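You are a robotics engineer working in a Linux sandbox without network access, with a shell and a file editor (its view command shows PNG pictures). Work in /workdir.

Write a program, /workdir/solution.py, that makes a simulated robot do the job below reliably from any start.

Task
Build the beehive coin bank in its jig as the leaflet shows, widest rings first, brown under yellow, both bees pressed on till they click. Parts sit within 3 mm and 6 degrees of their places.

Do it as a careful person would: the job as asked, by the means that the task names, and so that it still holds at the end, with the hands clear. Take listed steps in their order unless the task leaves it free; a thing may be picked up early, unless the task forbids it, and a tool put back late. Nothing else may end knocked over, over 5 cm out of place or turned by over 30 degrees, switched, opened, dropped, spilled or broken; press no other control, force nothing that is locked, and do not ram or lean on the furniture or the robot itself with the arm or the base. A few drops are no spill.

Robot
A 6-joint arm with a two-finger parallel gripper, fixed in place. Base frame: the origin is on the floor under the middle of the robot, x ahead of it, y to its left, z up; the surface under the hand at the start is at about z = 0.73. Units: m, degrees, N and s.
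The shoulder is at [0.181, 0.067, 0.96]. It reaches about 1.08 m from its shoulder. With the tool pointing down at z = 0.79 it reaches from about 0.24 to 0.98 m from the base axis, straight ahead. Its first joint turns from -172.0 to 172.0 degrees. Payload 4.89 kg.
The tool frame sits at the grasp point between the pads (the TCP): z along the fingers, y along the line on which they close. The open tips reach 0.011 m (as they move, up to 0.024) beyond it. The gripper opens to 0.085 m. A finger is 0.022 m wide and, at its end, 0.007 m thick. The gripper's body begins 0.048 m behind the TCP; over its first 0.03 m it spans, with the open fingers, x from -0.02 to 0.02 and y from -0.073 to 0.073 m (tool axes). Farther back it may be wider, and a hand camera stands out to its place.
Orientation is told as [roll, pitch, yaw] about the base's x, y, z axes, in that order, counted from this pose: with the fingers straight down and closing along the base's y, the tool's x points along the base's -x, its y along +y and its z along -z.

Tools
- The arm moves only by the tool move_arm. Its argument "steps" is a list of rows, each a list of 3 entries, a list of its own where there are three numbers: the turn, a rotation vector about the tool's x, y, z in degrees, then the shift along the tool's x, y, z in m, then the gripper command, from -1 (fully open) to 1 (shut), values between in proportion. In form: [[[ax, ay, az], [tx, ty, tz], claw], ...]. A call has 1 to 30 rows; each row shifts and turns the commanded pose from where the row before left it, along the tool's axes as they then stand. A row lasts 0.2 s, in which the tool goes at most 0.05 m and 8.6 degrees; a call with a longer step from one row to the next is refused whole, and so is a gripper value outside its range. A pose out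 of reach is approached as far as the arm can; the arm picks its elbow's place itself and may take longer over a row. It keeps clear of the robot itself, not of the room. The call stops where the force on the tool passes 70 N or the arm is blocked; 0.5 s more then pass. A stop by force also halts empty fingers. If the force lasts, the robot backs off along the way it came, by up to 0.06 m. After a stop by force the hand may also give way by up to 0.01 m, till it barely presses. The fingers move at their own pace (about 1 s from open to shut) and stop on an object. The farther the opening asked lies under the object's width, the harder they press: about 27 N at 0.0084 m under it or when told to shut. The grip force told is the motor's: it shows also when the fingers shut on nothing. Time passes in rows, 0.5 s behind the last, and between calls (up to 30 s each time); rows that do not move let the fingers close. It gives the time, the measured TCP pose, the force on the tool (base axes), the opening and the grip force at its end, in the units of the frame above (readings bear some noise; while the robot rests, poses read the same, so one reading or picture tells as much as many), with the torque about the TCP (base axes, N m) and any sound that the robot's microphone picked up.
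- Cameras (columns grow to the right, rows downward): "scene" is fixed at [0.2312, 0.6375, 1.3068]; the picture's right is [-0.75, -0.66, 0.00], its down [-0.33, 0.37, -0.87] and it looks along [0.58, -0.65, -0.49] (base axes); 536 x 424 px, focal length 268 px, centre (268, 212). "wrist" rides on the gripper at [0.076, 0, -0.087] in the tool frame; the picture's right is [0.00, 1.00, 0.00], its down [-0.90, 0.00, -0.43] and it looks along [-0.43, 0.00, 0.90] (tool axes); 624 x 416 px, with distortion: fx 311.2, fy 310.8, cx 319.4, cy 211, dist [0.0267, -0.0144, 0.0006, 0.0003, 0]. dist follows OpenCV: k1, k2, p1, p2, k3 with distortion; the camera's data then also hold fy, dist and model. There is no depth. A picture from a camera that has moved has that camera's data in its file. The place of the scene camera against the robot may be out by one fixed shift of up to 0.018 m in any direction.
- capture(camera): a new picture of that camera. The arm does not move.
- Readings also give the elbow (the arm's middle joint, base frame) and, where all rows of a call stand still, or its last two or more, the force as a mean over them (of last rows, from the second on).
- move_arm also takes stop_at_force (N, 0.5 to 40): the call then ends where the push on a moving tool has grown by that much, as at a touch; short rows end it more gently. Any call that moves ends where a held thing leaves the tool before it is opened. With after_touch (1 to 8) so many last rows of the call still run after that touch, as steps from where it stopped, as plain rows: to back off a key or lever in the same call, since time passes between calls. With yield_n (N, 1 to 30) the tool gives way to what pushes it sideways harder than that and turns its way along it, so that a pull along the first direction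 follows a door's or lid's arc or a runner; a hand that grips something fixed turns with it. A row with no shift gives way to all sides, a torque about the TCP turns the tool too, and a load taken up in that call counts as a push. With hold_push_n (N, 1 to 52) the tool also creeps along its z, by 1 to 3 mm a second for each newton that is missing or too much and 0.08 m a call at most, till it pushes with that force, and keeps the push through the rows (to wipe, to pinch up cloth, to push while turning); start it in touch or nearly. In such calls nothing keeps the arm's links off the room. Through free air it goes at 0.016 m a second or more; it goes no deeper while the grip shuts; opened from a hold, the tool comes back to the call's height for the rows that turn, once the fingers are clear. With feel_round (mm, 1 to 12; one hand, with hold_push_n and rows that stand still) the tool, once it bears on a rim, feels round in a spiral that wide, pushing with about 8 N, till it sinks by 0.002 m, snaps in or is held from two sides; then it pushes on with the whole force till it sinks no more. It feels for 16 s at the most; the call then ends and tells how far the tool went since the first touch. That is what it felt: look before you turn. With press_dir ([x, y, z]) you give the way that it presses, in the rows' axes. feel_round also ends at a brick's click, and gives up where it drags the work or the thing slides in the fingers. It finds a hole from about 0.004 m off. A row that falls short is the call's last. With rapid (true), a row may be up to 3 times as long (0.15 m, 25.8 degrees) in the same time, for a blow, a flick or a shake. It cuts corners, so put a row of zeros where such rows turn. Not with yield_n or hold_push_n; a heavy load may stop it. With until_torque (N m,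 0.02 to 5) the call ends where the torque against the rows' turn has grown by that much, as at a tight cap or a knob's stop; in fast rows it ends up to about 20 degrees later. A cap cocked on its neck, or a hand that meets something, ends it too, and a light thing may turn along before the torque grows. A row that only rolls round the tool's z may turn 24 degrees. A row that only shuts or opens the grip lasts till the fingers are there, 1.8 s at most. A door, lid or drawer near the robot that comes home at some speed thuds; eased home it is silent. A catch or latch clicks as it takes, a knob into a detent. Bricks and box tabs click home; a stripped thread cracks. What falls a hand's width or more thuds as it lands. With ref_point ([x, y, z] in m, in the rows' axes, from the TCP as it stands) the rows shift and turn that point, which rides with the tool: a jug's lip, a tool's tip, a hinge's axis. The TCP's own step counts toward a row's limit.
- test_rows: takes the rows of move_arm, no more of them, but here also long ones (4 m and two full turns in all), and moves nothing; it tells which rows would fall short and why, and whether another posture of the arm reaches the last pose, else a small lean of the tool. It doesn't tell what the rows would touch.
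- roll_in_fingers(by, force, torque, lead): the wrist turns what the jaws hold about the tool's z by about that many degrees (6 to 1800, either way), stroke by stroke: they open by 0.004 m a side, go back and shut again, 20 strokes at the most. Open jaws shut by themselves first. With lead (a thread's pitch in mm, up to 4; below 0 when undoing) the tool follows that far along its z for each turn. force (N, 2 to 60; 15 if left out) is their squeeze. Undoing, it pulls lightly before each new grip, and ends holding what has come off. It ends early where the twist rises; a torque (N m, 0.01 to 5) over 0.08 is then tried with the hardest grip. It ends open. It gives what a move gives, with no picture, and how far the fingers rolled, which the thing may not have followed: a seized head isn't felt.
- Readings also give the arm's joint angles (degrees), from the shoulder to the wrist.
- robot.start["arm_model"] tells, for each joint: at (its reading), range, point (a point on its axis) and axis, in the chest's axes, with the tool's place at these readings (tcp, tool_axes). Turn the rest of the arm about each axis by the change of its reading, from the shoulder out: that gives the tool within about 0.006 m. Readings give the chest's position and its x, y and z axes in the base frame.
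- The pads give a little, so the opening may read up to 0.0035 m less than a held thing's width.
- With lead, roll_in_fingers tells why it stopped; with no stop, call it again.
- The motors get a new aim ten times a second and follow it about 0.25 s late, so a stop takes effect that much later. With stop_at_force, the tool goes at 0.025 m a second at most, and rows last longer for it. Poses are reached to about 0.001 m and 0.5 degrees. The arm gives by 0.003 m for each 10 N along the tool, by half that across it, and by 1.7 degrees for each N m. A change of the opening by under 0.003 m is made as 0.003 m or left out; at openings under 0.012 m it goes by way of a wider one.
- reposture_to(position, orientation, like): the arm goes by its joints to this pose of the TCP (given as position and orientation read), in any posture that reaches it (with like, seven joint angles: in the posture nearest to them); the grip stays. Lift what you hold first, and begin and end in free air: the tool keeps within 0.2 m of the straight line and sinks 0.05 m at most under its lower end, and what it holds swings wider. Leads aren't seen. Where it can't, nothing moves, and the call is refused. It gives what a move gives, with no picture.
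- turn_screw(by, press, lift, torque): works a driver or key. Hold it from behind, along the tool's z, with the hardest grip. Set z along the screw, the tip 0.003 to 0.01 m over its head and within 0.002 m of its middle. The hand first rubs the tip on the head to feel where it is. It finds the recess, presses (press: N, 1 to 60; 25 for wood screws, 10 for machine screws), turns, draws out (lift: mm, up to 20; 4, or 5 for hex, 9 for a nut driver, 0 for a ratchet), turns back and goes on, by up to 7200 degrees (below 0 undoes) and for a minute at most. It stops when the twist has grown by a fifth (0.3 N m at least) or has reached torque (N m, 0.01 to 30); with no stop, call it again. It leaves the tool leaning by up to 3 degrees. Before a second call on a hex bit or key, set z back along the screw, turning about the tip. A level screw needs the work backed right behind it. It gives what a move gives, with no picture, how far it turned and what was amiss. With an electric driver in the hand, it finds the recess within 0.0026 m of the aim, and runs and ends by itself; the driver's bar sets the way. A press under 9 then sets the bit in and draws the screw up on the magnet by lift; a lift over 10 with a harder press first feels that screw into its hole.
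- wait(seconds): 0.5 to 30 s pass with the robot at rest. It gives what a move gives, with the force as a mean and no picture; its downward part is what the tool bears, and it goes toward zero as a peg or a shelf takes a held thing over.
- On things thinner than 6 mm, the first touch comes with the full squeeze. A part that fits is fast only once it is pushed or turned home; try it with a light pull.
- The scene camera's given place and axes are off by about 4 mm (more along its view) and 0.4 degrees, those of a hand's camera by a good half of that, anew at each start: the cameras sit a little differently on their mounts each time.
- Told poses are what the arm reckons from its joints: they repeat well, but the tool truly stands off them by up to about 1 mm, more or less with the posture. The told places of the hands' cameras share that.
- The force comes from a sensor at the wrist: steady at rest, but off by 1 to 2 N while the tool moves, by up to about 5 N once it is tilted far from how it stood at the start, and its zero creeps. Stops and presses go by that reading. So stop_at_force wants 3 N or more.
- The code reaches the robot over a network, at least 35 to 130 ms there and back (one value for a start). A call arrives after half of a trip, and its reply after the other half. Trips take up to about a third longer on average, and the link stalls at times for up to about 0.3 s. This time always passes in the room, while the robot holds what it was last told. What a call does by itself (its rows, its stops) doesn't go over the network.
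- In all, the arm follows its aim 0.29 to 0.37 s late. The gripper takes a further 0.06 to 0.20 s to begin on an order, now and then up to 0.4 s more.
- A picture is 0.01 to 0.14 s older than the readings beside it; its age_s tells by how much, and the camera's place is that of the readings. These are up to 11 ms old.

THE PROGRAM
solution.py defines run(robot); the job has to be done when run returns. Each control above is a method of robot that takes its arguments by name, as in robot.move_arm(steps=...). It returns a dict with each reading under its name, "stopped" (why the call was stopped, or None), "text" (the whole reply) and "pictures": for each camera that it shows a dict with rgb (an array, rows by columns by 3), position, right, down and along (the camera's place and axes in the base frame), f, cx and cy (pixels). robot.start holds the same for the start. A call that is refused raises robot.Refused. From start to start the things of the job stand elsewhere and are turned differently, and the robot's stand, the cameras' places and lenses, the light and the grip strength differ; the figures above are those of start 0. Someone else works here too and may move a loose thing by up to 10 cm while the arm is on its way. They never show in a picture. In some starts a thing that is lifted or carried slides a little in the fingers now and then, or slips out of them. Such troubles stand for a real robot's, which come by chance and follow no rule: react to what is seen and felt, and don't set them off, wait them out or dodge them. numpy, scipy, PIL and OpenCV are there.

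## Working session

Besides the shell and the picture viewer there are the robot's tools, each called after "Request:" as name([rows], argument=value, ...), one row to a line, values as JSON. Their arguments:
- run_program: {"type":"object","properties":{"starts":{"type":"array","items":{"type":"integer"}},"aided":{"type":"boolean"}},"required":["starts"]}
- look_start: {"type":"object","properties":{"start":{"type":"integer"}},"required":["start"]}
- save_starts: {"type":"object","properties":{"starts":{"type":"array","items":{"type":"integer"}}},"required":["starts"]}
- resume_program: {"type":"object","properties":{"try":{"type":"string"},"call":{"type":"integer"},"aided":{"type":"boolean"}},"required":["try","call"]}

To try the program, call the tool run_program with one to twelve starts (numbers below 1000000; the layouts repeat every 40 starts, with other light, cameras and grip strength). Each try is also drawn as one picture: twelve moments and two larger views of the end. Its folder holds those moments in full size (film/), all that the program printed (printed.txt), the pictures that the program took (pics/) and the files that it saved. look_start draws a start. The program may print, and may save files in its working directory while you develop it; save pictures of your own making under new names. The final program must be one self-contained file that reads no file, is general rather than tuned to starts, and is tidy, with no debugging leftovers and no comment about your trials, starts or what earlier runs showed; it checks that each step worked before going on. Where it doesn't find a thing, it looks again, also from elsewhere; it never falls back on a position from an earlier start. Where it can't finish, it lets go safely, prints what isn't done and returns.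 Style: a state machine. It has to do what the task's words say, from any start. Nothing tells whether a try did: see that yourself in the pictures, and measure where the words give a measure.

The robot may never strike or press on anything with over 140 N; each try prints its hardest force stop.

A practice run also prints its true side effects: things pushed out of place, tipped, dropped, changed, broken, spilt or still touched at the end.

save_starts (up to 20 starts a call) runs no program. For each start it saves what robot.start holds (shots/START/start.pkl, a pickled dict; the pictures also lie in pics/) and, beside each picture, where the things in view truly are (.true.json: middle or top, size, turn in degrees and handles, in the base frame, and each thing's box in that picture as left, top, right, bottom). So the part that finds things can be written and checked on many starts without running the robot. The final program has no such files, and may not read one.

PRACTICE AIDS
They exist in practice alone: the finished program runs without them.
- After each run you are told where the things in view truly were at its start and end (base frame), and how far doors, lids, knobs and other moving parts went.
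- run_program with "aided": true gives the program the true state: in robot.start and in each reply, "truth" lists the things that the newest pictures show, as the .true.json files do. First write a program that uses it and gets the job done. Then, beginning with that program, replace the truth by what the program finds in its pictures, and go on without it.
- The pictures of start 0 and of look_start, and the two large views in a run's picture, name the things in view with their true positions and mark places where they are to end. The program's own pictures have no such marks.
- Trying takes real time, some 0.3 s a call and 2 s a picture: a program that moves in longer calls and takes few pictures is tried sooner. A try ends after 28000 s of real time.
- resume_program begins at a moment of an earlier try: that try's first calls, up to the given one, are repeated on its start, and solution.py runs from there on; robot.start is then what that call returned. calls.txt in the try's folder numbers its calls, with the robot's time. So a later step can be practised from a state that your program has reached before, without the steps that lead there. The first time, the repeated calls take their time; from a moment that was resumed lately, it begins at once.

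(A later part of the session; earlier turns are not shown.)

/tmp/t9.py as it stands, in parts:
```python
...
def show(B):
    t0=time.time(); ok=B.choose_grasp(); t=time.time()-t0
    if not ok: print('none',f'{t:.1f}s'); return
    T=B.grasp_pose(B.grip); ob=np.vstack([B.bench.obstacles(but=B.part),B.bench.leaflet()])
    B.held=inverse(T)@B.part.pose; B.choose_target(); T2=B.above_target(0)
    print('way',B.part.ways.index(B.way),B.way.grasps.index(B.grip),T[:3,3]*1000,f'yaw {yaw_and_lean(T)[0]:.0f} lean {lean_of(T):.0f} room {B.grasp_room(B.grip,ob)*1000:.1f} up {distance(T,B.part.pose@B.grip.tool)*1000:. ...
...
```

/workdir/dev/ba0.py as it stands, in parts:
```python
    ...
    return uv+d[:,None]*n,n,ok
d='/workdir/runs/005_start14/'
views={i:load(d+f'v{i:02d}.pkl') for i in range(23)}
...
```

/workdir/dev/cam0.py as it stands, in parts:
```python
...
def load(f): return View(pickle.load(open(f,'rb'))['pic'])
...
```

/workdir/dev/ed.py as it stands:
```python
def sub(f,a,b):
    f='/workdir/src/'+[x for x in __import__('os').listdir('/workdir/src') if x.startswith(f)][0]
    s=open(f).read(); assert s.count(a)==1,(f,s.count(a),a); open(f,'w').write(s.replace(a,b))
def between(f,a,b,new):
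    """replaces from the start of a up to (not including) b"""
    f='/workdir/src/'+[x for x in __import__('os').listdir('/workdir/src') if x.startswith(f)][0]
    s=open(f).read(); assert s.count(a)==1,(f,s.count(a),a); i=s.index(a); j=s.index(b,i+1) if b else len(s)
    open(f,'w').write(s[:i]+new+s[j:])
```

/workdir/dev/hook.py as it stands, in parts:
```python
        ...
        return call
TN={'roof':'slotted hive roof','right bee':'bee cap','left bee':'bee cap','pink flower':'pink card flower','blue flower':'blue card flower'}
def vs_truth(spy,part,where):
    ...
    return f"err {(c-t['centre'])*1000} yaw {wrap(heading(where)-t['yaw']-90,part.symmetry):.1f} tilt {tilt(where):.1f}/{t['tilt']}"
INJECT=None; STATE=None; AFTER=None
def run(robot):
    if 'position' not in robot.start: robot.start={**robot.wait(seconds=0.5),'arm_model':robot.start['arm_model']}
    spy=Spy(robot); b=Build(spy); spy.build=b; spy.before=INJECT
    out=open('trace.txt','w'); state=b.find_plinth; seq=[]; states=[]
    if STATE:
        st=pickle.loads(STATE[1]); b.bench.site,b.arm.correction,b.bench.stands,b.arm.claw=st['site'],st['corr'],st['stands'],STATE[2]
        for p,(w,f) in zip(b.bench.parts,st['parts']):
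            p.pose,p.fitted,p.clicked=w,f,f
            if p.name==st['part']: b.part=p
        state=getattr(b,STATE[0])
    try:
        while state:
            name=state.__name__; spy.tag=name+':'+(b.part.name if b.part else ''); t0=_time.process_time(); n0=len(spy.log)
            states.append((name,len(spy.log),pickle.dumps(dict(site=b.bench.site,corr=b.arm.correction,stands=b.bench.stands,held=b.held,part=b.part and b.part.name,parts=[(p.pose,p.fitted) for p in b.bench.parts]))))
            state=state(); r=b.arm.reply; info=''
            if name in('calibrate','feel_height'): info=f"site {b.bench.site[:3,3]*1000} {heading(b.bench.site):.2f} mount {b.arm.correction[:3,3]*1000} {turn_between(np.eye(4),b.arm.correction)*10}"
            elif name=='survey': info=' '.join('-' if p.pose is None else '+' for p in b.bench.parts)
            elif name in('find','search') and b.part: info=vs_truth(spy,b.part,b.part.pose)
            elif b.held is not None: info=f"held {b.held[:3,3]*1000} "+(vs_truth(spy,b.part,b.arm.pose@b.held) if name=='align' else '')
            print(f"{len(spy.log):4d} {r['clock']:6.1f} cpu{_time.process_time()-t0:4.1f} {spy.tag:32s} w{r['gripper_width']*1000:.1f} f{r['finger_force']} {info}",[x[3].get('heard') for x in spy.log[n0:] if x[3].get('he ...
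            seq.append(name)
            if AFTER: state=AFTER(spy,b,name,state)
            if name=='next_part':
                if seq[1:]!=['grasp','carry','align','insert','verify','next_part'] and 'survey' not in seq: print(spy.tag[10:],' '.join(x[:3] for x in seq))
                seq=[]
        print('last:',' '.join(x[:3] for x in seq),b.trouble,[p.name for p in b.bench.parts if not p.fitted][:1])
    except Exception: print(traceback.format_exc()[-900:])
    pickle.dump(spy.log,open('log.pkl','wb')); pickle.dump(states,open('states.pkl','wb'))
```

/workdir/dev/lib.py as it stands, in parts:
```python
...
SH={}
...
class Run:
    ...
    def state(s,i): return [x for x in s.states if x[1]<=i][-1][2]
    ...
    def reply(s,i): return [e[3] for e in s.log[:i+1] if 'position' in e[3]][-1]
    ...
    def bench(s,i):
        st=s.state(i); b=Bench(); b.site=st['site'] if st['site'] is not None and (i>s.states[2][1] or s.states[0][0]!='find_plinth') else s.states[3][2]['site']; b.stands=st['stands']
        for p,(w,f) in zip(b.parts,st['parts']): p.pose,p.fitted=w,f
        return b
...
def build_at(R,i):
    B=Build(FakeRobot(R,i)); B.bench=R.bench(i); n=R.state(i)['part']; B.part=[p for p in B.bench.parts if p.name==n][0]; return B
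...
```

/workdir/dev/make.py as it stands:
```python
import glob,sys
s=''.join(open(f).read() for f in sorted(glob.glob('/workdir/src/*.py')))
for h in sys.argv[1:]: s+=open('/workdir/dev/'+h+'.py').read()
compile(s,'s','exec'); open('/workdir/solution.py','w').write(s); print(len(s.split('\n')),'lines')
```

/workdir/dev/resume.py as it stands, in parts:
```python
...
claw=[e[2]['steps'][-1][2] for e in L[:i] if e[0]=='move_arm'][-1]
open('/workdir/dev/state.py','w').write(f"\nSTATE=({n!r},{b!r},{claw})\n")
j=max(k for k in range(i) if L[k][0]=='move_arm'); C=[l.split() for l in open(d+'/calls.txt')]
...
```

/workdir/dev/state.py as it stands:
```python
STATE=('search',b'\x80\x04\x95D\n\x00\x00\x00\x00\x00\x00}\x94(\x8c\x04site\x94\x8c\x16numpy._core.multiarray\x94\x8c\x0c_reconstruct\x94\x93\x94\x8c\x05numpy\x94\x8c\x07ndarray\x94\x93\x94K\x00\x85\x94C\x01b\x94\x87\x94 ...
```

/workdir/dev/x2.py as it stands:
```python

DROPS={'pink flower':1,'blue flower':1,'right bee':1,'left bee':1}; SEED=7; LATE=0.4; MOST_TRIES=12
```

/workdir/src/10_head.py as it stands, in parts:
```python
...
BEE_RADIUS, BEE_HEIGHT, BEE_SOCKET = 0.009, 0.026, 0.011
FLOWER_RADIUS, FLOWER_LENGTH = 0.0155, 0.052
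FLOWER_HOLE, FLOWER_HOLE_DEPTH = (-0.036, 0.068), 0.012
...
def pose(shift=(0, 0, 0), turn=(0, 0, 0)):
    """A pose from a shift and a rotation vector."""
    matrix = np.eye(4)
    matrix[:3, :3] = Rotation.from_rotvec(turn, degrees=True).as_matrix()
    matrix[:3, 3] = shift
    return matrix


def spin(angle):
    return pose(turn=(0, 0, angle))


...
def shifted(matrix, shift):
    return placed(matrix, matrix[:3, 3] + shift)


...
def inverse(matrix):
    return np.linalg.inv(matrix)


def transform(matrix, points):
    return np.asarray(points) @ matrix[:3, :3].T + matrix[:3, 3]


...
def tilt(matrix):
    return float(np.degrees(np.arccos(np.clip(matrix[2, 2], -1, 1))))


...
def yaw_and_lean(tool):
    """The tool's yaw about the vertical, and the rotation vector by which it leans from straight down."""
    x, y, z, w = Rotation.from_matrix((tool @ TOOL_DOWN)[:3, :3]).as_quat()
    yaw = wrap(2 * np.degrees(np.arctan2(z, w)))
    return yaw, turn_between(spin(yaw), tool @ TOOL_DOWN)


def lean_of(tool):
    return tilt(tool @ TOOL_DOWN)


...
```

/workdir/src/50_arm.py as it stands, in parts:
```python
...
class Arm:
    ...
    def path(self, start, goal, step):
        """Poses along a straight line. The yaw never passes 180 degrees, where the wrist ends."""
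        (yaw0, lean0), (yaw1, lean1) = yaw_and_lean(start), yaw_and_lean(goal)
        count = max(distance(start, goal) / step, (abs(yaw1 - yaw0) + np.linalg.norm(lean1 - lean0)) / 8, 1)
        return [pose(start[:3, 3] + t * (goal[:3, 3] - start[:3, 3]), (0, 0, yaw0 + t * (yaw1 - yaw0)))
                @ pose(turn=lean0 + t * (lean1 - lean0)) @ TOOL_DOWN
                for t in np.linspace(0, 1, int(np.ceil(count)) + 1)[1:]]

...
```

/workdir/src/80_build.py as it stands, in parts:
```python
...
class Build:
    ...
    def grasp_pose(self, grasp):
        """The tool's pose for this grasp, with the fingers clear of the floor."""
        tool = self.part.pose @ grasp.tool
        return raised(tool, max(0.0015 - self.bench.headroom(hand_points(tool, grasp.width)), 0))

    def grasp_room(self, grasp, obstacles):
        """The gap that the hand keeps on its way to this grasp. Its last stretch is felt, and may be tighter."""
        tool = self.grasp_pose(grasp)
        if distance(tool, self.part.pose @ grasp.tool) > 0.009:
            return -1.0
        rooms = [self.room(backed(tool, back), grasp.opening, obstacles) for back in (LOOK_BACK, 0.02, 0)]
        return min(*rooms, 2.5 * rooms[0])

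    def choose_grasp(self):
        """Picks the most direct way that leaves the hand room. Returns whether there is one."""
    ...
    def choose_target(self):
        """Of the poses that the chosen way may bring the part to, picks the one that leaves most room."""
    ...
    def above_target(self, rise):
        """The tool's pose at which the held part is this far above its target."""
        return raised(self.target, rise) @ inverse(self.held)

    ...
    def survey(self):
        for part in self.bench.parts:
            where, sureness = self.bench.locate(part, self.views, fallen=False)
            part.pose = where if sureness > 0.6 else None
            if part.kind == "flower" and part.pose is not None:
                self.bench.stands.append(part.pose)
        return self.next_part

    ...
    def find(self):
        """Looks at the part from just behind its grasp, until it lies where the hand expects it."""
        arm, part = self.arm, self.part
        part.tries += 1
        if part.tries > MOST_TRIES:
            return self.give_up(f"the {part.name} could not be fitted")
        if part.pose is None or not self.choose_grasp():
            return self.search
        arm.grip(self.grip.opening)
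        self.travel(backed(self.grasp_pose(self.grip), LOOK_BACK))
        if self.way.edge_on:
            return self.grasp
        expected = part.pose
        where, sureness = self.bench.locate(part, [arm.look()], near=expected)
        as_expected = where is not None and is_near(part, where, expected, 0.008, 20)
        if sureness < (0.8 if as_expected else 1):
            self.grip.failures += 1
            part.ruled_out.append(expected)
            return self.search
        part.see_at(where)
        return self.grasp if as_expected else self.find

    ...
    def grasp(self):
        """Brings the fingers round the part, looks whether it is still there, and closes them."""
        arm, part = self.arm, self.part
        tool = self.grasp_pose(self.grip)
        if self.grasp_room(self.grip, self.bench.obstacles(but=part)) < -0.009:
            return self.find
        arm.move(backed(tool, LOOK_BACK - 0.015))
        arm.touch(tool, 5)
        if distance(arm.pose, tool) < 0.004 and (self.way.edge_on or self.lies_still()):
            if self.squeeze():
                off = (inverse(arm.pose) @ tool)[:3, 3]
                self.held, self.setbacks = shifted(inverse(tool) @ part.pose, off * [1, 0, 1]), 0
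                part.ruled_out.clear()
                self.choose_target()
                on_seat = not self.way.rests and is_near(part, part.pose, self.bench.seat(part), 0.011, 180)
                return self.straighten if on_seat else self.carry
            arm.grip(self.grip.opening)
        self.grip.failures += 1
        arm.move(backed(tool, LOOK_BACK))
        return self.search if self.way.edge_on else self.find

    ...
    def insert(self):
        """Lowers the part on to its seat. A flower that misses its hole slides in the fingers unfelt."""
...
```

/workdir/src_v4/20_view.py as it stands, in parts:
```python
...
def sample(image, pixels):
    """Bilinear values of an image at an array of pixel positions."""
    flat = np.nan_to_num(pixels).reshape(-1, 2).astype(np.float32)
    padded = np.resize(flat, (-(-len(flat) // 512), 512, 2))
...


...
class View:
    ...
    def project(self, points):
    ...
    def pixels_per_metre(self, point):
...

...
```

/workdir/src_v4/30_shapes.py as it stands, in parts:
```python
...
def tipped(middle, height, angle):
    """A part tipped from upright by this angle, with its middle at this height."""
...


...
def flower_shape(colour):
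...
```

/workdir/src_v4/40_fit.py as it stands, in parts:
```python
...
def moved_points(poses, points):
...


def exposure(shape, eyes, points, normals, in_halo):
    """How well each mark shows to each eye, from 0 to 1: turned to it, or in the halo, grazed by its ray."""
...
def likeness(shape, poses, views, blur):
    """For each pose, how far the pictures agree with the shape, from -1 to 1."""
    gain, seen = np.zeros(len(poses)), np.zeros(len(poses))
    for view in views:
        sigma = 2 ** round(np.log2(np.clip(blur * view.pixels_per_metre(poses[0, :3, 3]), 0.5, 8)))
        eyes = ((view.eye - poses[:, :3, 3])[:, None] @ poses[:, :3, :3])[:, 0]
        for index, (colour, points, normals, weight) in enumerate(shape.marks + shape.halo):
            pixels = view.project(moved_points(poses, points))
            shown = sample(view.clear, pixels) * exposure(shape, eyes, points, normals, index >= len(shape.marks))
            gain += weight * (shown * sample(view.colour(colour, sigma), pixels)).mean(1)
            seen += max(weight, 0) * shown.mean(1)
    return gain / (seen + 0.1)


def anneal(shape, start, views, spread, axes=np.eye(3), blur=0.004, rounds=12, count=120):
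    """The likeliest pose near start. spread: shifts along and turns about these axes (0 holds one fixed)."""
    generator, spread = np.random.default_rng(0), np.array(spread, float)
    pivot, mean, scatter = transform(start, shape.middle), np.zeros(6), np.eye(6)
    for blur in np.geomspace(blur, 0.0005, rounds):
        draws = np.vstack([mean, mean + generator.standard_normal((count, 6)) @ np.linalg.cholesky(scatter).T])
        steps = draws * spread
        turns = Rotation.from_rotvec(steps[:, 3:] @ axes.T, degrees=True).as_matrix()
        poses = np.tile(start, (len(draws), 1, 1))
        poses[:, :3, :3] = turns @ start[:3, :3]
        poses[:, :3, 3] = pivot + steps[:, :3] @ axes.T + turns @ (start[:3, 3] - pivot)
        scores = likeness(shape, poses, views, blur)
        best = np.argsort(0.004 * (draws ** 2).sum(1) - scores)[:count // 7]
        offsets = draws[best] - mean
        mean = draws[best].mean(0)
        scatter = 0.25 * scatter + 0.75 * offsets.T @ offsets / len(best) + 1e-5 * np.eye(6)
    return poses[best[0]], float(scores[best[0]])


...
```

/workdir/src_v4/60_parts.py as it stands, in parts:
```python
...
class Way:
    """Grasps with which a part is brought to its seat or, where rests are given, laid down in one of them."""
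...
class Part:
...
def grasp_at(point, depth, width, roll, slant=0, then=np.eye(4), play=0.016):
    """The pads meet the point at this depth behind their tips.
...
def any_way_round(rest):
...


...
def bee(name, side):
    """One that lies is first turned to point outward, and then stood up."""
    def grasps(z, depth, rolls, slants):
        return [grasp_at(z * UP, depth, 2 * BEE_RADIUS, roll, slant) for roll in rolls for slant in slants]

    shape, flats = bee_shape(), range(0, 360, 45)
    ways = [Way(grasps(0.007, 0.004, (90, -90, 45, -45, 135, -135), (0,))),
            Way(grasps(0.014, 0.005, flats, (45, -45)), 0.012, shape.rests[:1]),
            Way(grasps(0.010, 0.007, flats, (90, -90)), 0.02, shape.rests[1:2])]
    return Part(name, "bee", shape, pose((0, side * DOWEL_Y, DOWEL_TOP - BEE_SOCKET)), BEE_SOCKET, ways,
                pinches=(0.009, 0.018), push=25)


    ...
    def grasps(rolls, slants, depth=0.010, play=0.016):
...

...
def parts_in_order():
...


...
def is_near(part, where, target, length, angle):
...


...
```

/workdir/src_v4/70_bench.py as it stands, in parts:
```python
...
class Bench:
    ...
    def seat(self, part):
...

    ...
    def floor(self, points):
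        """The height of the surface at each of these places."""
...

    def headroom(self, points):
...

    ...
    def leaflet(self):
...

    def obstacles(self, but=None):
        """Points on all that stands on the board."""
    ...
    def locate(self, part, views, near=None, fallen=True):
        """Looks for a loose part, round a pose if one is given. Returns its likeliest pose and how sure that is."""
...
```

View /tmp/a.png

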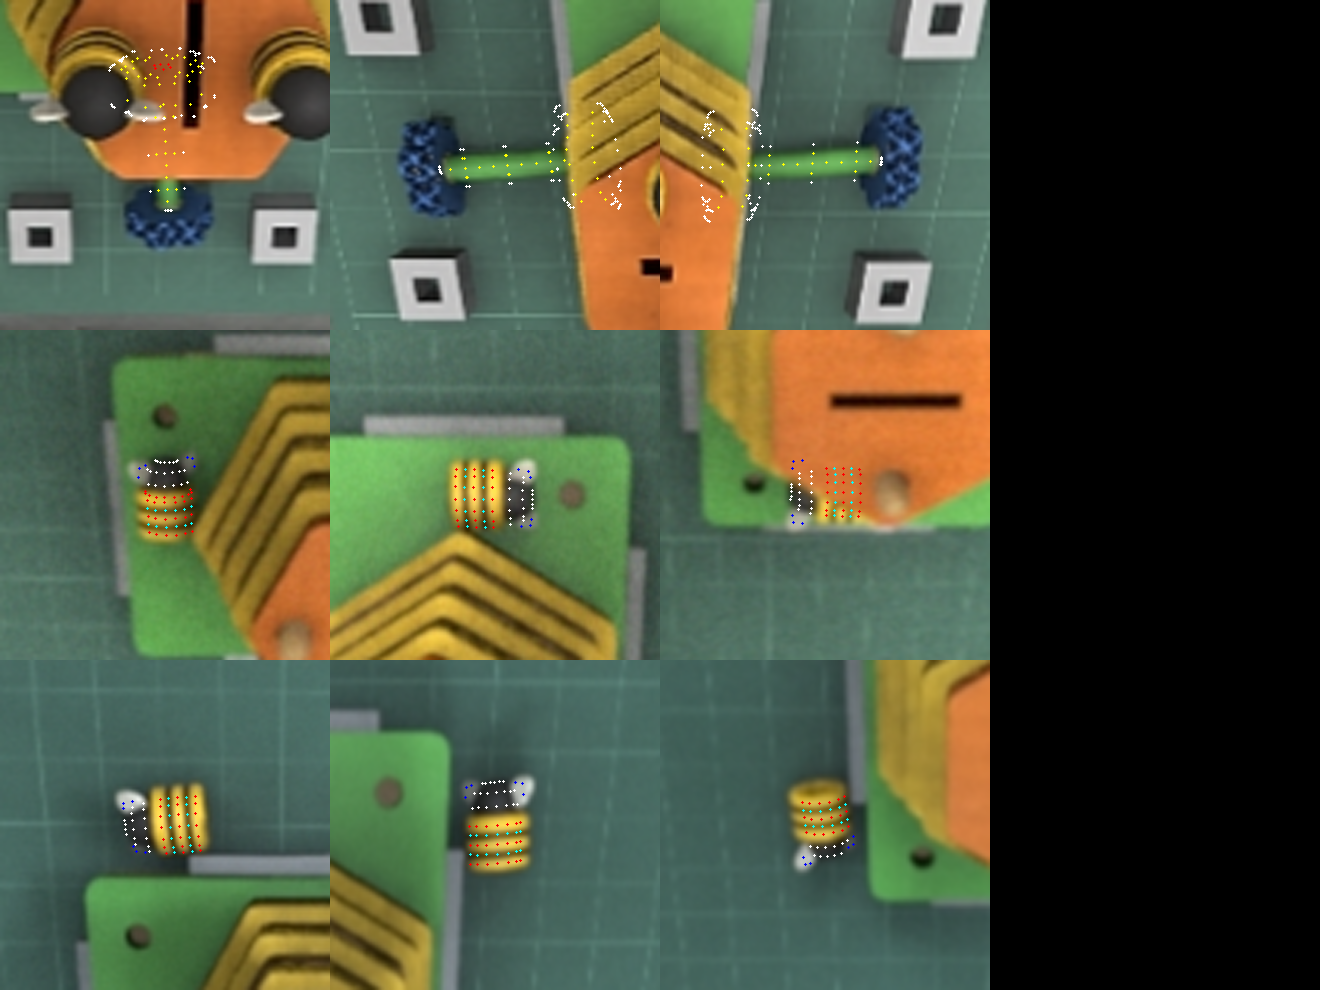

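```bash
cd /workdir && cat > /tmp/e.py <<'EOF'
import sys; sys.path.insert(0,'/workdir/dev')
from ed import *
between('40','''    """For each pose, how far the pictures agree''','''

def anneal''','''    """For each pose, how far the pictures agree with the shape, up to 1. Its main colour has to show."""
    gain, seen, main = np.zeros((3, len(poses)))
    for view in views:
        sigma = 2 ** round(np.log2(np.clip(blur * view.pixels_per_metre(poses[0, :3, 3]), 0.5, 8)))
        eyes = ((view.eye - poses[:, :3, 3])[:, None] @ poses[:, :3, :3])[:, 0]
        for index, (colour, points, normals, weight) in enumerate(shape.marks + shape.halo):
            pixels = view.project(moved_points(poses, points))
            shown = sample(view.clear, pixels) * exposure(shape, eyes, points, normals, index >= len(shape.marks))
            agreed = weight * (shown * sample(view.colour(colour, sigma), pixels)).mean(1)
            gain += agreed
            main += np.maximum(agreed, 0) * (colour == shape.marks[0][0])
            seen += max(weight, 0) * shown.mean(1)
    return gain / (seen + 0.1) * np.minimum(main / 0.12, 1)
''')
sub('60','''    """One that lies is first turned to point outward, and then stood up."""''','''    """One that lies is first turned to point outward, and then stood up. By a wall, it is taken by its ends."""''')
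sub('60','''    ways = [Way(grasps(0.007, 0.004''','''    ends = [grasp_at(shape.middle, 0.005, BEE_HEIGHT, roll, 90, spin(twist) @ pose((aside, 0, 0)), 0.012)
            for aside in (0, 0.005, -0.005) for roll in np.arange(0, 360, 22.5) for twist in (90, -90)]
    ways = [Way(grasps(0.007, 0.004''')
sub('60','''0.02, shape.rests[1:2])]
    return Part(name, "bee"''','''0.02, shape.rests[1:2]),
            Way(ends, 0.03, any_way_round(shape.rests[1]))]
    return Part(name, "bee"''')
EOF
python3 /tmp/e.py; cat > /tmp/t1.py <<'EOF'
exec(open('/workdir/dev/lib.py').read())
for d,pn,tn in (('031_start12','blue flower','blue card flower'),('031_start8','right bee','bee cap'),('031_start19','right bee','bee cap')):
    R=Run('/workdir/runs/'+d)
    S=[(n,i,st) for n,i,st in R.states if st['part']==pn]
    k=[j for j,s in enumerate(S) if s[0]=='search'][0]
    cs=[c for c in R.caps if S[k][1]<=c<S[k+1][1]]
    B=build_at(R,cs[0]); t0=time.time(); w,s=B.bench.locate(B.part,[R.view(c) for c in cs[:3]]); B.part.pose=w
    print(d,transform(w,B.part.shape.middle)*1000,tilt(w),w[:3,2],s,time.time()-t0)
    t0=time.time()
    if B.choose_grasp():
        t=B.grasp_pose(B.grip); print('  way',B.part.ways.index(B.way),t[:3,3]*1000,yaw_and_lean(t)[0],lean_of(t),B.grasp_room(B.grip,B.bench.obstacles(but=B.part))*1000,time.time()-t0)
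        B.held=inverse(t)@w; B.choose_target(); t=B.above_target(0); print('  target',t[:3,3]*1000,yaw_and_lean(t)[0],lean_of(t))
EOF
python3 /tmp/t1.py
cat > /tmp/mc.py <<'EOF'
exec(open('/workdir/dev/lib.py').read())
from collections import Counter
rng=np.random.default_rng(int(sys.argv[1])); C=Counter(); kind=sys.argv[3]
Rs=[Run('/workdir/runs/031_start%d'%k) for k in (12,3)]
t0=time.time()
while time.time()-t0<float(sys.argv[2]):
    R=Rs[rng.integers(2)]; k=int(rng.integers(2))+(9 if kind=='bee' else 11); name=parts_in_order()[k].name
    i=[s[1] for s in R.states if s[0]=='find' and s[2]['part']==name][0]
    B=build_at(R,i+1); p=B.part; b=B.bench
    if p.name!=name: continue
    u=rng.uniform(0.0,1.1); xy=p.pose[:2,3]*(1-u)+b.seat(p)[:2,3]*u+rng.normal(0,0.035,2)
    r=int(rng.integers(len(p.shape.rests))); fl=b.floor(np.r_[xy,0]); P=pose((*xy,fl),(0,0,rng.uniform(0,360)))@p.shape.rests[r]
    ob=np.vstack([b.obstacles(but=p),b.leaflet()]); so=transform(P,p.shape.solid)
    if fl>0.77 or fl<0.74 or b.headroom(so)<-0.003 or cKDTree(ob[ob[:,2]>fl+0.002]).query(so)[0].min()<0.003 or (so[:,0]-b.site[0,3]).max()>0.16: continue
    loc=abs(transform(inverse(b.site),so))
    if fl<0.76 and ((loc[:,0]<0.062)&(loc[:,1]<0.092)&(loc[:,2]<0.01)).any(): continue
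    if (np.hypot(loc[:,0],loc[:,1])<0.051).any(): continue
    p.pose=P; ok=B.choose_grasp()
    room=B.grasp_room(B.grip,ob) if ok else -1
    key=(min(r,2) if kind=='flower' else min(r,1),p.ways.index(B.way) if ok else -1,'ok' if room>0.001 else 'tight' if room>-0.003 else 'last' if ok else 'none'); C[key]+=1
    if room<-0.003: print(name,r,(transform(P,p.shape.middle)-b.site[:3,3])*1000,P[:3,2],key,round(room*1000,1))
print(sorted(C.items()))
EOF
(python3 /tmp/mc.py 1 120 bee > /tmp/m1.txt &  python3 /tmp/mc.py 2 120 flower > /tmp/m2.txt; wait); tail -n 20 /tmp/m1.txt /tmp/m2.txt
```

```text
031_start12 [825.74  51.64 763.07] 86.82731490150987 [1.   0.07 0.06] 1.2563608844972793 35.996201038360596
  way 2 [848.25  55.55 782.07] 2.114371288260429 15.88282725182666 -2.48814440479142 0.07891631126403809
  target [ 649.25 -147.72  783.25] -89.95179128619321 1.7075472925031877e-06
031_start8 [778.85 -16.89 776.96] 89.99999999999999 [-1.    0.02  0.  ] 1.2352328323371382 29.114363431930542
  way 3 [778.67 -28.65 795.54] 89.13442850962645 22.499999999999986 4.448589948496794 0.35201454162597656
  target [ 698.03 -129.04  780.93] -0.36206708144308664 7.500000000000012
031_start19 [718.29 -59.76 758.36] 89.99999999999999 [ 0.08 -1.    0.  ] 1.1889361140680594 61.91551399230957
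  way 3 [701.6  -61.04 775.38] 4.370554329059729 45.0 4.795394278808717 0.17901039123535156
  target [ 698.71 -179.91  782.23] -0.22444331856362965 0.0
==> /tmp/m1.txt <==
left bee 3 [-16.22  71.56  27.  ] [ 0.23 -0.97  0.  ] (1, 2, 'last') -6.9
right bee 2 [ 88.4  -45.29   9.  ] [0.24 0.97 0.  ] (1, 3, 'last') -4.0
[((0, 0, 'ok'), 10), ((0, 1, 'ok'), 6), ((1, 1, 'ok'), 34), ((1, 1, 'tight'), 1), ((1, 2, 'last'), 1), ((1, 2, 'ok'), 20), ((1, 2, 'tight'), 4), ((1, 3, 'last'), 1), ((1, 3, 'ok'), 20), ((1, 3, 'tight'), 1)]

==> /tmp/m2.txt <==
pink flower 0 [ 95.51 -15.79  26.  ] [0. 0. 1.] (0, 1, 'last') -5.6
blue flower 2 [87.8  25.08 26.  ] [-0. -0. -1.] (2, -1, 'none') -1000
blue flower 0 [85.93 -4.37 26.  ] [0. 0. 1.] (0, -1, 'none') -1000
pink flower 2 [ 86.54 -64.2   26.  ] [-0. -0. -1.] (2, 3, 'last') -3.5
blue flower 1 [-91.85 -78.59  10.  ] [0.27 0.93 0.26] (1, 2, 'last') -3.6
pink flower 2 [100.89  -8.53  26.  ] [ 0. -0. -1.] (2, -1, 'none') -1000
pink flower 1 [105.11   7.7   10.  ] [-0.72 -0.65  0.26] (1, 2, 'last') -3.4
blue flower 1 [90.6  13.55 10.  ] [-0.41  0.87  0.26] (1, -1, 'none') -1000
blue flower 2 [114.34  13.5   26.  ] [-0.  0. -1.] (2, -1, 'none') -1000
blue flower 1 [82.41 52.41 10.  ] [-0.09  0.96  0.26] (1, 1, 'last') -4.0
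blue flower 1 [108.23   1.69  10.  ] [-0.88 -0.39  0.26] (1, -1, 'none') -1000
blue flower 1 [ 35.1  -63.89  28.  ] [-0.87 -0.41  0.26] (1, -1, 'none') -1000
blue flower 1 [ 88.62 -12.54  10.  ] [-0.11 -0.96  0.26] (1, 1, 'last') -3.5
pink flower 0 [85.74  5.4  26.  ] [0. 0. 1.] (0, -1, 'none') -1000
pink flower 0 [ 73.84 -26.8   26.  ] [0. 0. 1.] (0, -1, 'none') -1000
pink flower 1 [92.06 -2.47 10.  ] [0.97 0.03 0.26] (1, -1, 'none') -1000
[((0, -1, 'none'), 3), ((0, 0, 'ok'), 30), ((0, 1, 'last'), 1), ((0, 1, 'ok'), 2), ((0, 1, 'tight'), 1), ((1, -1, 'none'), 4), ((1, 1, 'last'), 2), ((1, 1, 'ok'), 2), ((1, 2, 'last'), 2), ((1, 2, 'ok'), 2), ((1, 2, 'tight'), 1), ((2, -1, 'none'), 3), ((2, 3, 'last'), 1), ((2, 3, 'ok'), 10), ((2, 3, 'tight'), 3)]
```

```bash
cd /workdir && cat > /tmp/e.py <<'EOF'
import sys; sys.path.insert(0,'/workdir/dev')
from ed import *
between('60','''    shape, flats, corners = flower_shape''','''    seat = pose((FLOWER_HOLE''','''    shape, flats, corners = flower_shape(colour), range(30, 360, 60), range(0, 360, 60)
    lying, on_its_head = shape.rests[1:]
    across = [grasp for play in (0.016, 0.008)
              for grasp in grasps(range(0, 360, 30), (75, -75, 45, 105, -105, -45), 0.010, play)]
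    ways = [Way(grasps(flats, (0,)) + grasps(flats, (0,), 0.006, 0.008)), Way(grasps(corners, (-25,), 0.006), 0.02),
            Way(across, 0.03, [lying]),
            Way(grasps(flats, (145,), 0.002), 0.03, any_way_round(tipped(FLOWER_LENGTH / 2, FLOWER_RADIUS, 88))),
            Way(grasps(range(0, 360, 30), (180, 160, -160), 0.003, 0.010), 0.04, [on_its_head])]
''')
EOF
python3 /tmp/e.py; sed -i 's/r=int(rng.integers(len(p.shape.rests)))/r=int(rng.integers(1,len(p.shape.rests)))/; s/rng.uniform(0.0,1.1)/rng.uniform(0.0,0.6)/' /tmp/mc.py; (python3 /tmp/mc.py 1 150 flower > /tmp/m1.txt &  python3 /tmp/mc.py 2 150 flower > /tmp/m2.txt; wait); tail -n 14 /tmp/m1.txt /tmp/m2.txt
```

```text
==> /tmp/m1.txt <==
pink flower 1 [ 87.51 -30.93  10.  ] [-0.18  0.95  0.26] (1, -1, 'none') -1000
pink flower 1 [ 79.45 -50.07  10.  ] [0.22 0.94 0.26] (1, -1, 'none') -1000
blue flower 1 [105.38  -9.96  10.  ] [-0.96 -0.08  0.26] (1, -1, 'none') -1000
pink flower 1 [111.94  10.41  10.  ] [-0.93 -0.25  0.26] (1, -1, 'none') -1000
pink flower 1 [130.44 -22.29  10.  ] [-0.86  0.45  0.26] (1, -1, 'none') -1000
pink flower 2 [ 84.18 -30.24  26.  ] [ 0.  0. -1.] (2, 4, 'last') -3.4
blue flower 1 [122.11 -13.57  10.  ] [-0.81  0.53  0.26] (1, -1, 'none') -1000
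[((1, -1, 'none'), 6), ((1, 1, 'ok'), 2), ((1, 1, 'tight'), 1), ((1, 2, 'ok'), 4), ((1, 2, 'tight'), 8), ((2, 3, 'ok'), 12), ((2, 3, 'tight'), 2), ((2, 4, 'last'), 1), ((2, 4, 'ok'), 17), ((2, 4, 'tight'), 5)]

==> /tmp/m2.txt <==
pink flower 1 [ 97.28 -11.32  10.  ] [-0.97  0.01  0.26] (1, -1, 'none') -1000
pink flower 1 [144.88 -82.81  10.  ] [-0.06  0.96  0.26] (1, 2, 'last') -3.1
pink flower 1 [126.18  -7.04  10.  ] [-0.87  0.41  0.26] (1, -1, 'none') -1000
blue flower 1 [102.2    4.15  10.  ] [ 0.91 -0.33  0.26] (1, -1, 'none') -1000
blue flower 1 [107.54  -1.91  10.  ] [-0.79 -0.56  0.26] (1, 2, 'last') -3.7
blue flower 1 [85.28 62.62 10.  ] [-0.14 -0.96  0.26] (1, 2, 'last') -3.5
pink flower 2 [81.23  8.64 26.  ] [-0.  0. -1.] (2, 4, 'last') -3.4
blue flower 1 [111.98 -11.43  10.  ] [-0.91 -0.32  0.26] (1, 2, 'last') -3.4
pink flower 2 [ 80.65 -30.89  26.  ] [-0.  0. -1.] (2, 4, 'last') -3.4
[((1, -1, 'none'), 3), ((1, 1, 'ok'), 2), ((1, 2, 'last'), 4), ((1, 2, 'ok'), 13), ((1, 2, 'tight'), 5), ((2, 3, 'ok'), 6), ((2, 3, 'tight'), 2), ((2, 4, 'last'), 2), ((2, 4, 'ok'), 10), ((2, 4, 'tight'), 2)]
```

```bash
cd /workdir; cat > /tmp/t1.py <<'EOF'
exec(open('/workdir/dev/lib.py').read())
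for d,pns in (('031_start12',['pink']),('031_start3',['pink','blue'])):
  R=Run('/workdir/runs/'+d)
  for pn in pns:
    idx=11 if pn=='pink' else 12; sh=SH[pn+' card flower']
    S=[(k,n,i,st) for k,(n,i,st) in enumerate(R.states[:-1]) if st['part']==pn+' flower']
    k0=[j for j,s in enumerate(S) if s[1]=='align'][0]
    for k,n,i,st in S[k0:]:
        j=R.states[k+1][1]; nx=R.states[k+1][2]; P=nx['parts'][idx][0]
        if n in('next_part','finish'): continue
        seat=transform(nx['site'],[-0.036,0.068 if pn=='pink' else -0.068,0.006])
        T=[t for c in R.caps if i<=c<j for t in R.log[c][3]['truth'] if t['name']==pn+' card flower']
        print(d[-3:],pn,n,i,'believed-seat',(P[:3,3]-seat)*1000 if n in('find','verify') else '',[((np.array(t['centre'])-seat-sh.middle)*1000,t['tilt'],t['yaw']) for t in T[-1:]],f"w{R.reply(j-1)['gripper_width']} f{R.reply(j-1)['finger_force']}")
EOF
python3 /tmp/t1.py
```

```text
t12 pink align 342 believed-seat  [(array([ 0.03,  0.37, 24.14]), 1, 173.0)] w0.0295 f1.0
t12 pink insert 343 believed-seat  [(array([-0.97,  0.37,  6.14]), 3, 172.0)] w0.0403 f0.0
t12 pink verify 350 believed-seat [-2.18  4.13  0.  ] [(array([-0.97,  1.37,  0.14]), 6, 172.0)] w0.0403 f0.1
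t12 pink find 352 believed-seat [-2.4   4.37  0.  ] [(array([-0.97,  1.37,  0.14]), 6, 172.0)] w0.0343 f0.1
t12 pink grasp 355 believed-seat  [(array([-0.97,  1.37,  0.14]), 6, 172.0)] w0.0264 f1.6
t12 pink straighten 359 believed-seat  [] w0.0353 f0.0
t12 pink verify 363 believed-seat [-1.01  5.19  0.  ] [(array([-0.97,  1.37,  0.14]), 7, 150.0)] w0.0353 f0.1
t12 pink find 365 believed-seat [-0.94  5.64  0.  ] [(array([-0.97,  1.37,  0.14]), 7, 150.0)] w0.0432 f0.0
t12 pink grasp 368 believed-seat  [(array([-0.97,  1.37,  0.14]), 7, 150.0)] w0.0252 f11.7
t12 pink straighten 372 believed-seat  [] w0.0365 f0.0
t12 pink verify 376 believed-seat [-0.64  5.18  0.  ] [(array([-0.97,  1.37,  0.14]), 7, 150.0)] w0.0365 f0.1
t12 pink find 378 believed-seat [-0.74  5.51  0.  ] [(array([-0.97,  1.37,  0.14]), 7, 150.0)] w0.0425 f0.0
t12 pink grasp 381 believed-seat  [(array([-0.97,  1.37,  0.14]), 7, 150.0)] w0.0269 f1.5
t12 pink straighten 385 believed-seat  [] w0.0372 f0.0
t12 pink verify 389 believed-seat [-0.98 -0.07  0.  ] [(array([-0.97, -0.63,  0.14]), 0, 150.0)] w0.0372 f0.0
rt3 pink align 305 believed-seat  [(array([-0.99,  0.38, 22.84]), 1, -51.0)] w0.0296 f1.0
rt3 pink insert 306 believed-seat  [(array([-0.99,  0.38,  5.84]), 1, -52.0)] w0.0404 f0.0
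rt3 pink verify 313 believed-seat [-0.73 -0.3   0.  ] [(array([-0.99,  0.38, -0.16]), 0, -53.0)] w0.0404 f0.1
rt3 pink find 315 believed-seat [-0.67 -0.13  0.  ] [(array([-0.99,  0.38, -0.16]), 0, -53.0)] w0.0352 f0.1
rt3 pink grasp 318 believed-seat  [(array([-0.99,  0.38, -0.16]), 0, -53.0)] w0.0264 f1.9
rt3 pink straighten 322 believed-seat  [] w0.0352 f0.0
rt3 pink verify 326 believed-seat [-0.68 -0.3   0.  ] [(array([ 0.01,  0.38, -0.16]), 0, -29.0)] w0.0352 f0.2
rt3 blue align 378 believed-seat  [(array([-0.87,  0.38, 22.84]), 2, 99.0)] w0.0296 f0.5
rt3 blue insert 379 believed-seat  [(array([-0.87,  0.38,  5.84]), 2, 99.0)] w0.0404 f0.1
rt3 blue verify 386 believed-seat [-0.09 -0.81  0.  ] [(array([ 0.13,  0.38, -0.16]), 0, 97.0)] w0.0404 f0.1
rt3 blue find 388 believed-seat [ 0.39 -0.54  0.  ] [(array([ 0.13,  0.38, -0.16]), 0, 97.0)] w0.0345 f0.1
rt3 blue grasp 391 believed-seat  [(array([ 0.13,  0.38, -0.16]), 0, 97.0)] w0.026 f2.0
rt3 blue straighten 395 believed-seat  [] w0.0348 f0.1
rt3 blue verify 399 believed-seat [ 0.02 -0.65  0.  ] [(array([ 0.13, -0.62, -0.16]), 0, 89.0)] w0.0348 f0.1
```

```bash
cd /workdir && cat > /tmp/t1.py <<'EOF'
exec(open('/workdir/dev/lib.py').read())
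R=Run('/workdir/runs/031_start12')
seat=transform(R.states[-1][2]['site'],[-0.036,0.068,0.006])
for i in list(range(355,363))+list(range(368,376))+list(range(381,389)):
    n,tag,kw,r=R.log[i]
    if n=='capture': continue
    print(i,tag[:5],len(kw['steps']),kw.get('stop_at_force'),(np.array(r['position'])-seat)*1000,r['orientation'],r['wrist_force'],r['gripper_width'],r['finger_force'],(r['stopped'] or '')[:50])
EOF
python3 /tmp/t1.py
```

```text
355 grasp 2 None [ -2.27   4.17 108.74] [-0.2, -0.2, -67.6] [-0.3, 0.4, 0.4] 0.0343 0.1 
356 grasp 10 5 [-2.07  4.17 63.74] [-0.2, -0.2, -67.6] [0.1, 0.4, 0.8] 0.0343 0.0 
358 grasp 1 None [-2.17  4.07 63.94] [0.0, 0.2, -67.6] [-0.1, 0.6, 1.2] 0.0264 1.6 
359 strai 3 3 [-1.17 -0.03 63.74] [0.0, 0.3, -89.9] [0.5, 1.0, 0.4] 0.0264 2.1 
360 strai 1 None [-1.27 -0.03 63.84] [0.0, 0.3, -89.9] [0.3, 0.6, 0.4] 0.0353 0.0 
361 strai 2 8 [-1.37  0.07 72.54] [0.1, 0.3, -89.9] [0.0, 0.9, 0.0] 0.0353 0.1 
362 strai 2 None [ -1.77   0.17 107.14] [0.0, 0.3, -89.9] [0.1, 0.5, -0.2] 0.0353 0.0 
368 grasp 2 None [ -0.87   6.07 104.84] [-0.2, 0.3, -89.4] [0.0, 0.7, 0.4] 0.0432 0.0 
369 grasp 10 5 [-0.57  6.27 59.24] [0.2, -0.2, -89.8] [-0.6, 0.6, 0.4] 0.0432 0.0 
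371 grasp 1 None [-0.57  6.17 59.34] [0.2, -0.1, -89.8] [0.0, 0.7, 1.2] 0.0252 11.7 
372 strai 1 3 [-1.67  1.27 59.24] [0.2, -0.1, -89.8] [-0.4, 1.1, 0.7] 0.0281 5.1 stopped in row 1: the held thing left the tool; th
373 strai 1 None [-1.67  1.07 59.34] [0.2, -0.1, -89.8] [-0.1, 0.8, 0.0] 0.0365 0.0 
374 strai 3 8 [-1.77  1.07 67.54] [0.2, -0.1, -89.8] [-0.3, 0.4, 0.0] 0.0365 0.0 
375 strai 2 None [ -1.77   1.17 102.64] [0.2, -0.1, -89.8] [0.0, 0.6, 0.6] 0.0365 0.0 
381 grasp 2 None [ -0.47   4.97 105.24] [0.0, -0.1, -89.8] [-0.4, 0.7, 0.7] 0.0425 0.2 
382 grasp 10 5 [-0.67  5.17 59.64] [0.0, -0.1, -89.8] [-0.1, 0.0, 0.7] 0.0425 0.1 
384 grasp 1 None [-0.67  5.07 59.94] [0.0, -0.1, -89.8] [-0.2, 0.2, 1.8] 0.0269 1.5 
385 strai 2 3 [-1.57  0.17 60.14] [0.0, 0.0, -89.8] [-0.1, 0.3, 0.4] 0.0264 0.7 
386 strai 1 None [-1.57  0.17 60.14] [0.0, 0.0, -89.8] [0.3, 0.2, 0.8] 0.0372 0.1 
387 strai 3 8 [-1.57  0.27 68.64] [0.0, 0.0, -89.8] [-0.1, 0.8, 0.1] 0.0372 0.0 
388 strai 2 None [ -1.97   0.37 103.24] [0.0, 0.0, -89.8] [-0.2, 0.1, -0.4] 0.0372 0.0 
```

```bash
cd /workdir && cat > /tmp/e.py <<'EOF'
import sys; sys.path.insert(0,'/workdir/dev')
from ed import *
sub('80','''        arm, part = self.arm, self.part
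        tool = self.grasp_pose(self.grip)
''','''        arm, part, seat = self.arm, self.part, self.bench.seat(self.part)
        in_seat = not self.way.rests and is_near(part, part.pose, seat, 0.011, 180)
        if in_seat:     # it leans, so its top shows farther off than where the pads will meet it
            part.pose = shifted(part.pose, (seat - part.pose)[:3, 3] / 4)
        tool = self.grasp_pose(self.grip)
''')
sub('80','''                on_seat = not self.way.rests and is_near(part, part.pose, self.bench.seat(part), 0.011, 180)
                return self.straighten if on_seat else self.carry''','''                return self.straighten if in_seat else self.carry''')
EOF
python3 /tmp/e.py; cat > dev/resume.py <<'EOF'
# resume.py DIR state:part k [DIR state:part k ...]
import pickle,sys
A=sys.argv[1:]; out=[]
for d,sp,k in zip(A[::3],A[1::3],A[2::3]):
    sn,pn=sp.split(':'); k=int(k)
    S=[(n,i,b) for n,i,b in pickle.load(open(d+'/states.pkl','rb')) if n==sn and (pickle.loads(b)['part'] or '').startswith(pn)]
    n,i,b=S[k]; L=pickle.load(open(d+'/log.pkl','rb'))
    claw=[e[2]['steps'][-1][2] for e in L[:i] if e[0]=='move_arm'][-1]
    j=max(k for k in range(i) if L[k][0]=='move_arm'); C=[l.split() for l in open(d+'/calls.txt')]
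    c=min((c for c in C if c[3]=='move_arm'),key=lambda c:abs(float(c[1])-L[j][3]['clock'])); print(d,'call',int(c[0])+i-1-j)
    out.append((L[j][3]['position'],L[j][3]['clock'],(n,b,claw)))
open('/workdir/dev/state.py','w').write(f"\nSTATES={out!r}\n")
EOF
python3 - <<'EOF'
s=open('/workdir/dev/hook.py').read()
s=s.replace("INJECT=None; STATE=None;","INJECT=None; STATES=None;").replace("    if STATE:\n","    if STATES:\n        STATE=min(STATES,key=lambda s:np.linalg.norm(np.array(s[0])-robot.start['position'])+1e-4*abs(s[1]-robot.start['clock']))[2]\n")
open('/workdir/dev/hook.py','w').write(s)
EOF
python3 dev/resume.py runs/031_start12 search:blue 0 runs/031_start8 "search:right bee" 0 runs/031_start19 "search:right bee" 0; cat > dev/x4.py <<'EOF'

MOST_TRIES=10
def AFTER(spy,b,name,state):
    return None if name=='verify' and b.part.fitted else state
EOF
python3 dev/make.py hook state x4
```

```text
runs/031_start12 call 408
runs/031_start8 call 185
runs/031_start19 call 185
1509 lines
```

Request:
resume_program(try="runs/031_start12", call=408, aided=true)

```text
start 12: the program ran to its end; ended at 1028 s after 74 calls; force stops 0; side effects: none; picture: runs/032_start12/film.png
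truly, at the start (base frame, m): widest brown ring middle [0.785, -0.233, 0.756], turned -90.0 degrees; widest yellow ring middle [0.785, 0.333, 0.756], turned -90.0 degrees; wide brown ring middle [0.848, 0.222, 0.756], turned -90.0 degrees; wide yellow ring middle [0.848, -0.122, 0.756], turned -90.0 degrees; narrow brown ring middle [0.7, -0.122, 0.756], turned -90.0 degrees; narrow yellow ring middle [0.7, 0.222, 0.756], turned -90.0 degrees; narrowest brown ring middle [0.64, 0.333, 0.756], turned -90.0 degrees; narrowest yellow ring middle [0.64, -0.233, 0.756], turned -90.0 degrees; slotted hive roof middle [0.622, 0.05, 0.756], turned -90.0 degrees; pink card flower middle [0.855, 0.005, 0.776], turned -90.0 degrees; blue card flower middle [0.855, 0.095, 0.776], turned -90.0 degrees; bee cap middle [0.622, 0.132, 0.763], turned -90.0 degrees; bee cap middle [0.622, -0.032, 0.763], turned -90.0 degrees
truly, at the end (base frame, m): widest brown ring middle [0.74, 0.049, 0.774], turned -90.0 degrees; widest yellow ring middle [0.741, 0.049, 0.786], turned -90.0 degrees; wide brown ring middle [0.74, 0.049, 0.798], turned -90.0 degrees; wide yellow ring middle [0.741, 0.051, 0.81], turned -90.0 degrees; narrow brown ring middle [0.74, 0.05, 0.822], turned -89.0 degrees; narrow yellow ring middle [0.741, 0.049, 0.834], turned -90.0 degrees; narrowest brown ring middle [0.74, 0.05, 0.846], turned -90.0 degrees; narrowest yellow ring middle [0.74, 0.049, 0.858], turned -89.0 degrees; slotted hive roof middle [0.74, 0.05, 0.87], turned -90.0 degrees; pink card flower middle [0.704, 0.117, 0.782], turned 151.0 degrees; blue card flower middle [0.704, -0.018, 0.782], turned -31.0 degrees; bee cap middle [0.74, 0.072, 0.891], turned 91.0 degrees; bee cap middle [0.74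, 0.028, 0.891], turned -90.0 degrees; hive plinth middle [0.74, 0.05, 0.82], turned -90.0 degrees; beehive board middle [0.74, 0.05, 0.747], turned -90.0 degrees; beehive leaflet middle [1.017, 0.05, 0.863], turned -91.0 degrees
blue flower sea fin gra car lay sea fin gra car ali ins ver nex
blue flower fin gra str ver nex
last: fin gra str ver None []
```

Request:
resume_program(try="runs/031_start8", call=185, aided=true)

```text
start 8: the program ran to its end; ended at 551 s after 78 calls; force stops 0; side effects: none; picture: runs/033_start8/film.png
truly, at the start (base frame, m): widest brown ring middle [0.835, -0.233, 0.756], turned -90.0 degrees; widest yellow ring middle [0.835, 0.333, 0.756], turned -90.0 degrees; wide brown ring middle [0.898, 0.222, 0.756], turned -90.0 degrees; wide yellow ring middle [0.898, -0.122, 0.756], turned -90.0 degrees; narrow brown ring middle [0.75, -0.122, 0.756], turned -90.0 degrees; narrow yellow ring middle [0.75, 0.222, 0.756], turned -90.0 degrees; narrowest brown ring middle [0.69, 0.333, 0.756], turned -90.0 degrees; narrowest yellow ring middle [0.69, -0.233, 0.756], turned -90.0 degrees; slotted hive roof middle [0.672, 0.05, 0.756], turned -90.0 degrees; pink card flower middle [0.905, 0.005, 0.776], turned -90.0 degrees; blue card flower middle [0.905, 0.095, 0.776], turned -90.0 degrees; bee cap middle [0.672, 0.132, 0.763], turned -90.0 degrees; bee cap middle [0.672, -0.032, 0.763], turned -90.0 degrees; hive plinth middle [0.79, 0.05, 0.82], turned -90.0 degrees; beehive board middle [0.79, 0.05, 0.747], turned -90.0 degrees
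truly, at the end (base frame, m): widest brown ring middle [0.79, 0.05, 0.774], turned -90.0 degrees; widest yellow ring middle [0.79, 0.05, 0.786], turned -90.0 degrees; wide brown ring middle [0.791, 0.049, 0.798], turned -90.0 degrees; wide yellow ring middle [0.79, 0.051, 0.81], turned -90.0 degrees; narrow brown ring middle [0.79, 0.049, 0.822], turned -90.0 degrees; narrow yellow ring middle [0.79, 0.05, 0.834], turned -90.0 degrees; narrowest brown ring middle [0.79, 0.05, 0.846], turned -90.0 degrees; narrowest yellow ring middle [0.79, 0.05, 0.858], turned -90.0 degrees; slotted hive roof middle [0.79, 0.05, 0.87], turned -90.0 degrees; pink card flower middle [0.905, 0.005, 0.776], turned -90.0 degrees; blue card flower middle [0.905, 0.095, 0.776], turned -90.0 degrees; bee cap middle [0.672, 0.132, 0.763], turned -90.0 degrees; bee cap middle [0.79, 0.028, 0.891], turned 90.0 degrees; hive plinth middle [0.79, 0.05, 0.82], turned -90.0 degrees; beehive board middle [0.79, 0.05, 0.747], turned -90.0 degrees; beehive leaflet middle [1.066, 0.036, 0.863], turned -90.0 degrees
last: sea fin gra car lay sea fin gra fin gra fin gra car lay sea fin gra car ali ins ver None ['left bee']
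```

Request:
resume_program(try="runs/031_start19", call=185, aided=true)

```text
start 19: the program ran to its end; ended at 544 s after 72 calls; force stops 0; side effects: none; picture: runs/034_start19/film.png
truly, at the start (base frame, m): widest brown ring middle [0.835, -0.283, 0.756], turned -90.0 degrees; widest yellow ring middle [0.835, 0.283, 0.756], turned -90.0 degrees; wide brown ring middle [0.898, 0.172, 0.756], turned -90.0 degrees; wide yellow ring middle [0.898, -0.172, 0.756], turned -90.0 degrees; narrow brown ring middle [0.75, -0.172, 0.756], turned -90.0 degrees; narrow yellow ring middle [0.75, 0.172, 0.756], turned -90.0 degrees; narrowest brown ring middle [0.69, 0.283, 0.756], turned -90.0 degrees; narrowest yellow ring middle [0.69, -0.283, 0.756], turned -90.0 degrees; slotted hive roof middle [0.672, 0.0, 0.756], turned -90.0 degrees; pink card flower middle [0.905, -0.045, 0.776], turned -90.0 degrees; blue card flower middle [0.905, 0.045, 0.776], turned -90.0 degrees; bee cap middle [0.672, 0.082, 0.763], turned -90.0 degrees; bee cap middle [0.672, -0.082, 0.763], turned -90.0 degrees
truly, at the end (base frame, m): widest brown ring middle [0.79, -0.001, 0.774], turned -90.0 degrees; widest yellow ring middle [0.79, -0.001, 0.786], turned -90.0 degrees; wide brown ring middle [0.79, 0.0, 0.798], turned -90.0 degrees; wide yellow ring middle [0.79, -0.001, 0.81], turned -90.0 degrees; narrow brown ring middle [0.789, -0.001, 0.822], turned -90.0 degrees; narrow yellow ring middle [0.79, -0.001, 0.834], turned -90.0 degrees; narrowest brown ring middle [0.79, -0.001, 0.846], turned -90.0 degrees; narrowest yellow ring middle [0.789, -0.001, 0.858], turned -90.0 degrees; slotted hive roof middle [0.79, -0.001, 0.87], turned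 -90.0 degrees; pink card flower middle [0.905, -0.045, 0.776], turned -90.0 degrees; blue card flower middle [0.905, 0.045, 0.776], turned -90.0 degrees; bee cap middle [0.672, 0.082, 0.763], turned -90.0 degrees; bee cap middle [0.79, -0.022, 0.891], turned 90.0 degrees; hive plinth middle [0.79, 0.0, 0.82], turned -90.0 degrees; beehive board middle [0.79, 0.0, 0.747], turned -90.0 degrees; beehive leaflet middle [1.063, -0.005, 0.863], turned -88.0 degrees
last: sea fin gra car lay sea fin gra fin gra car lay sea fin gra car ali ins ver None ['left bee']
```

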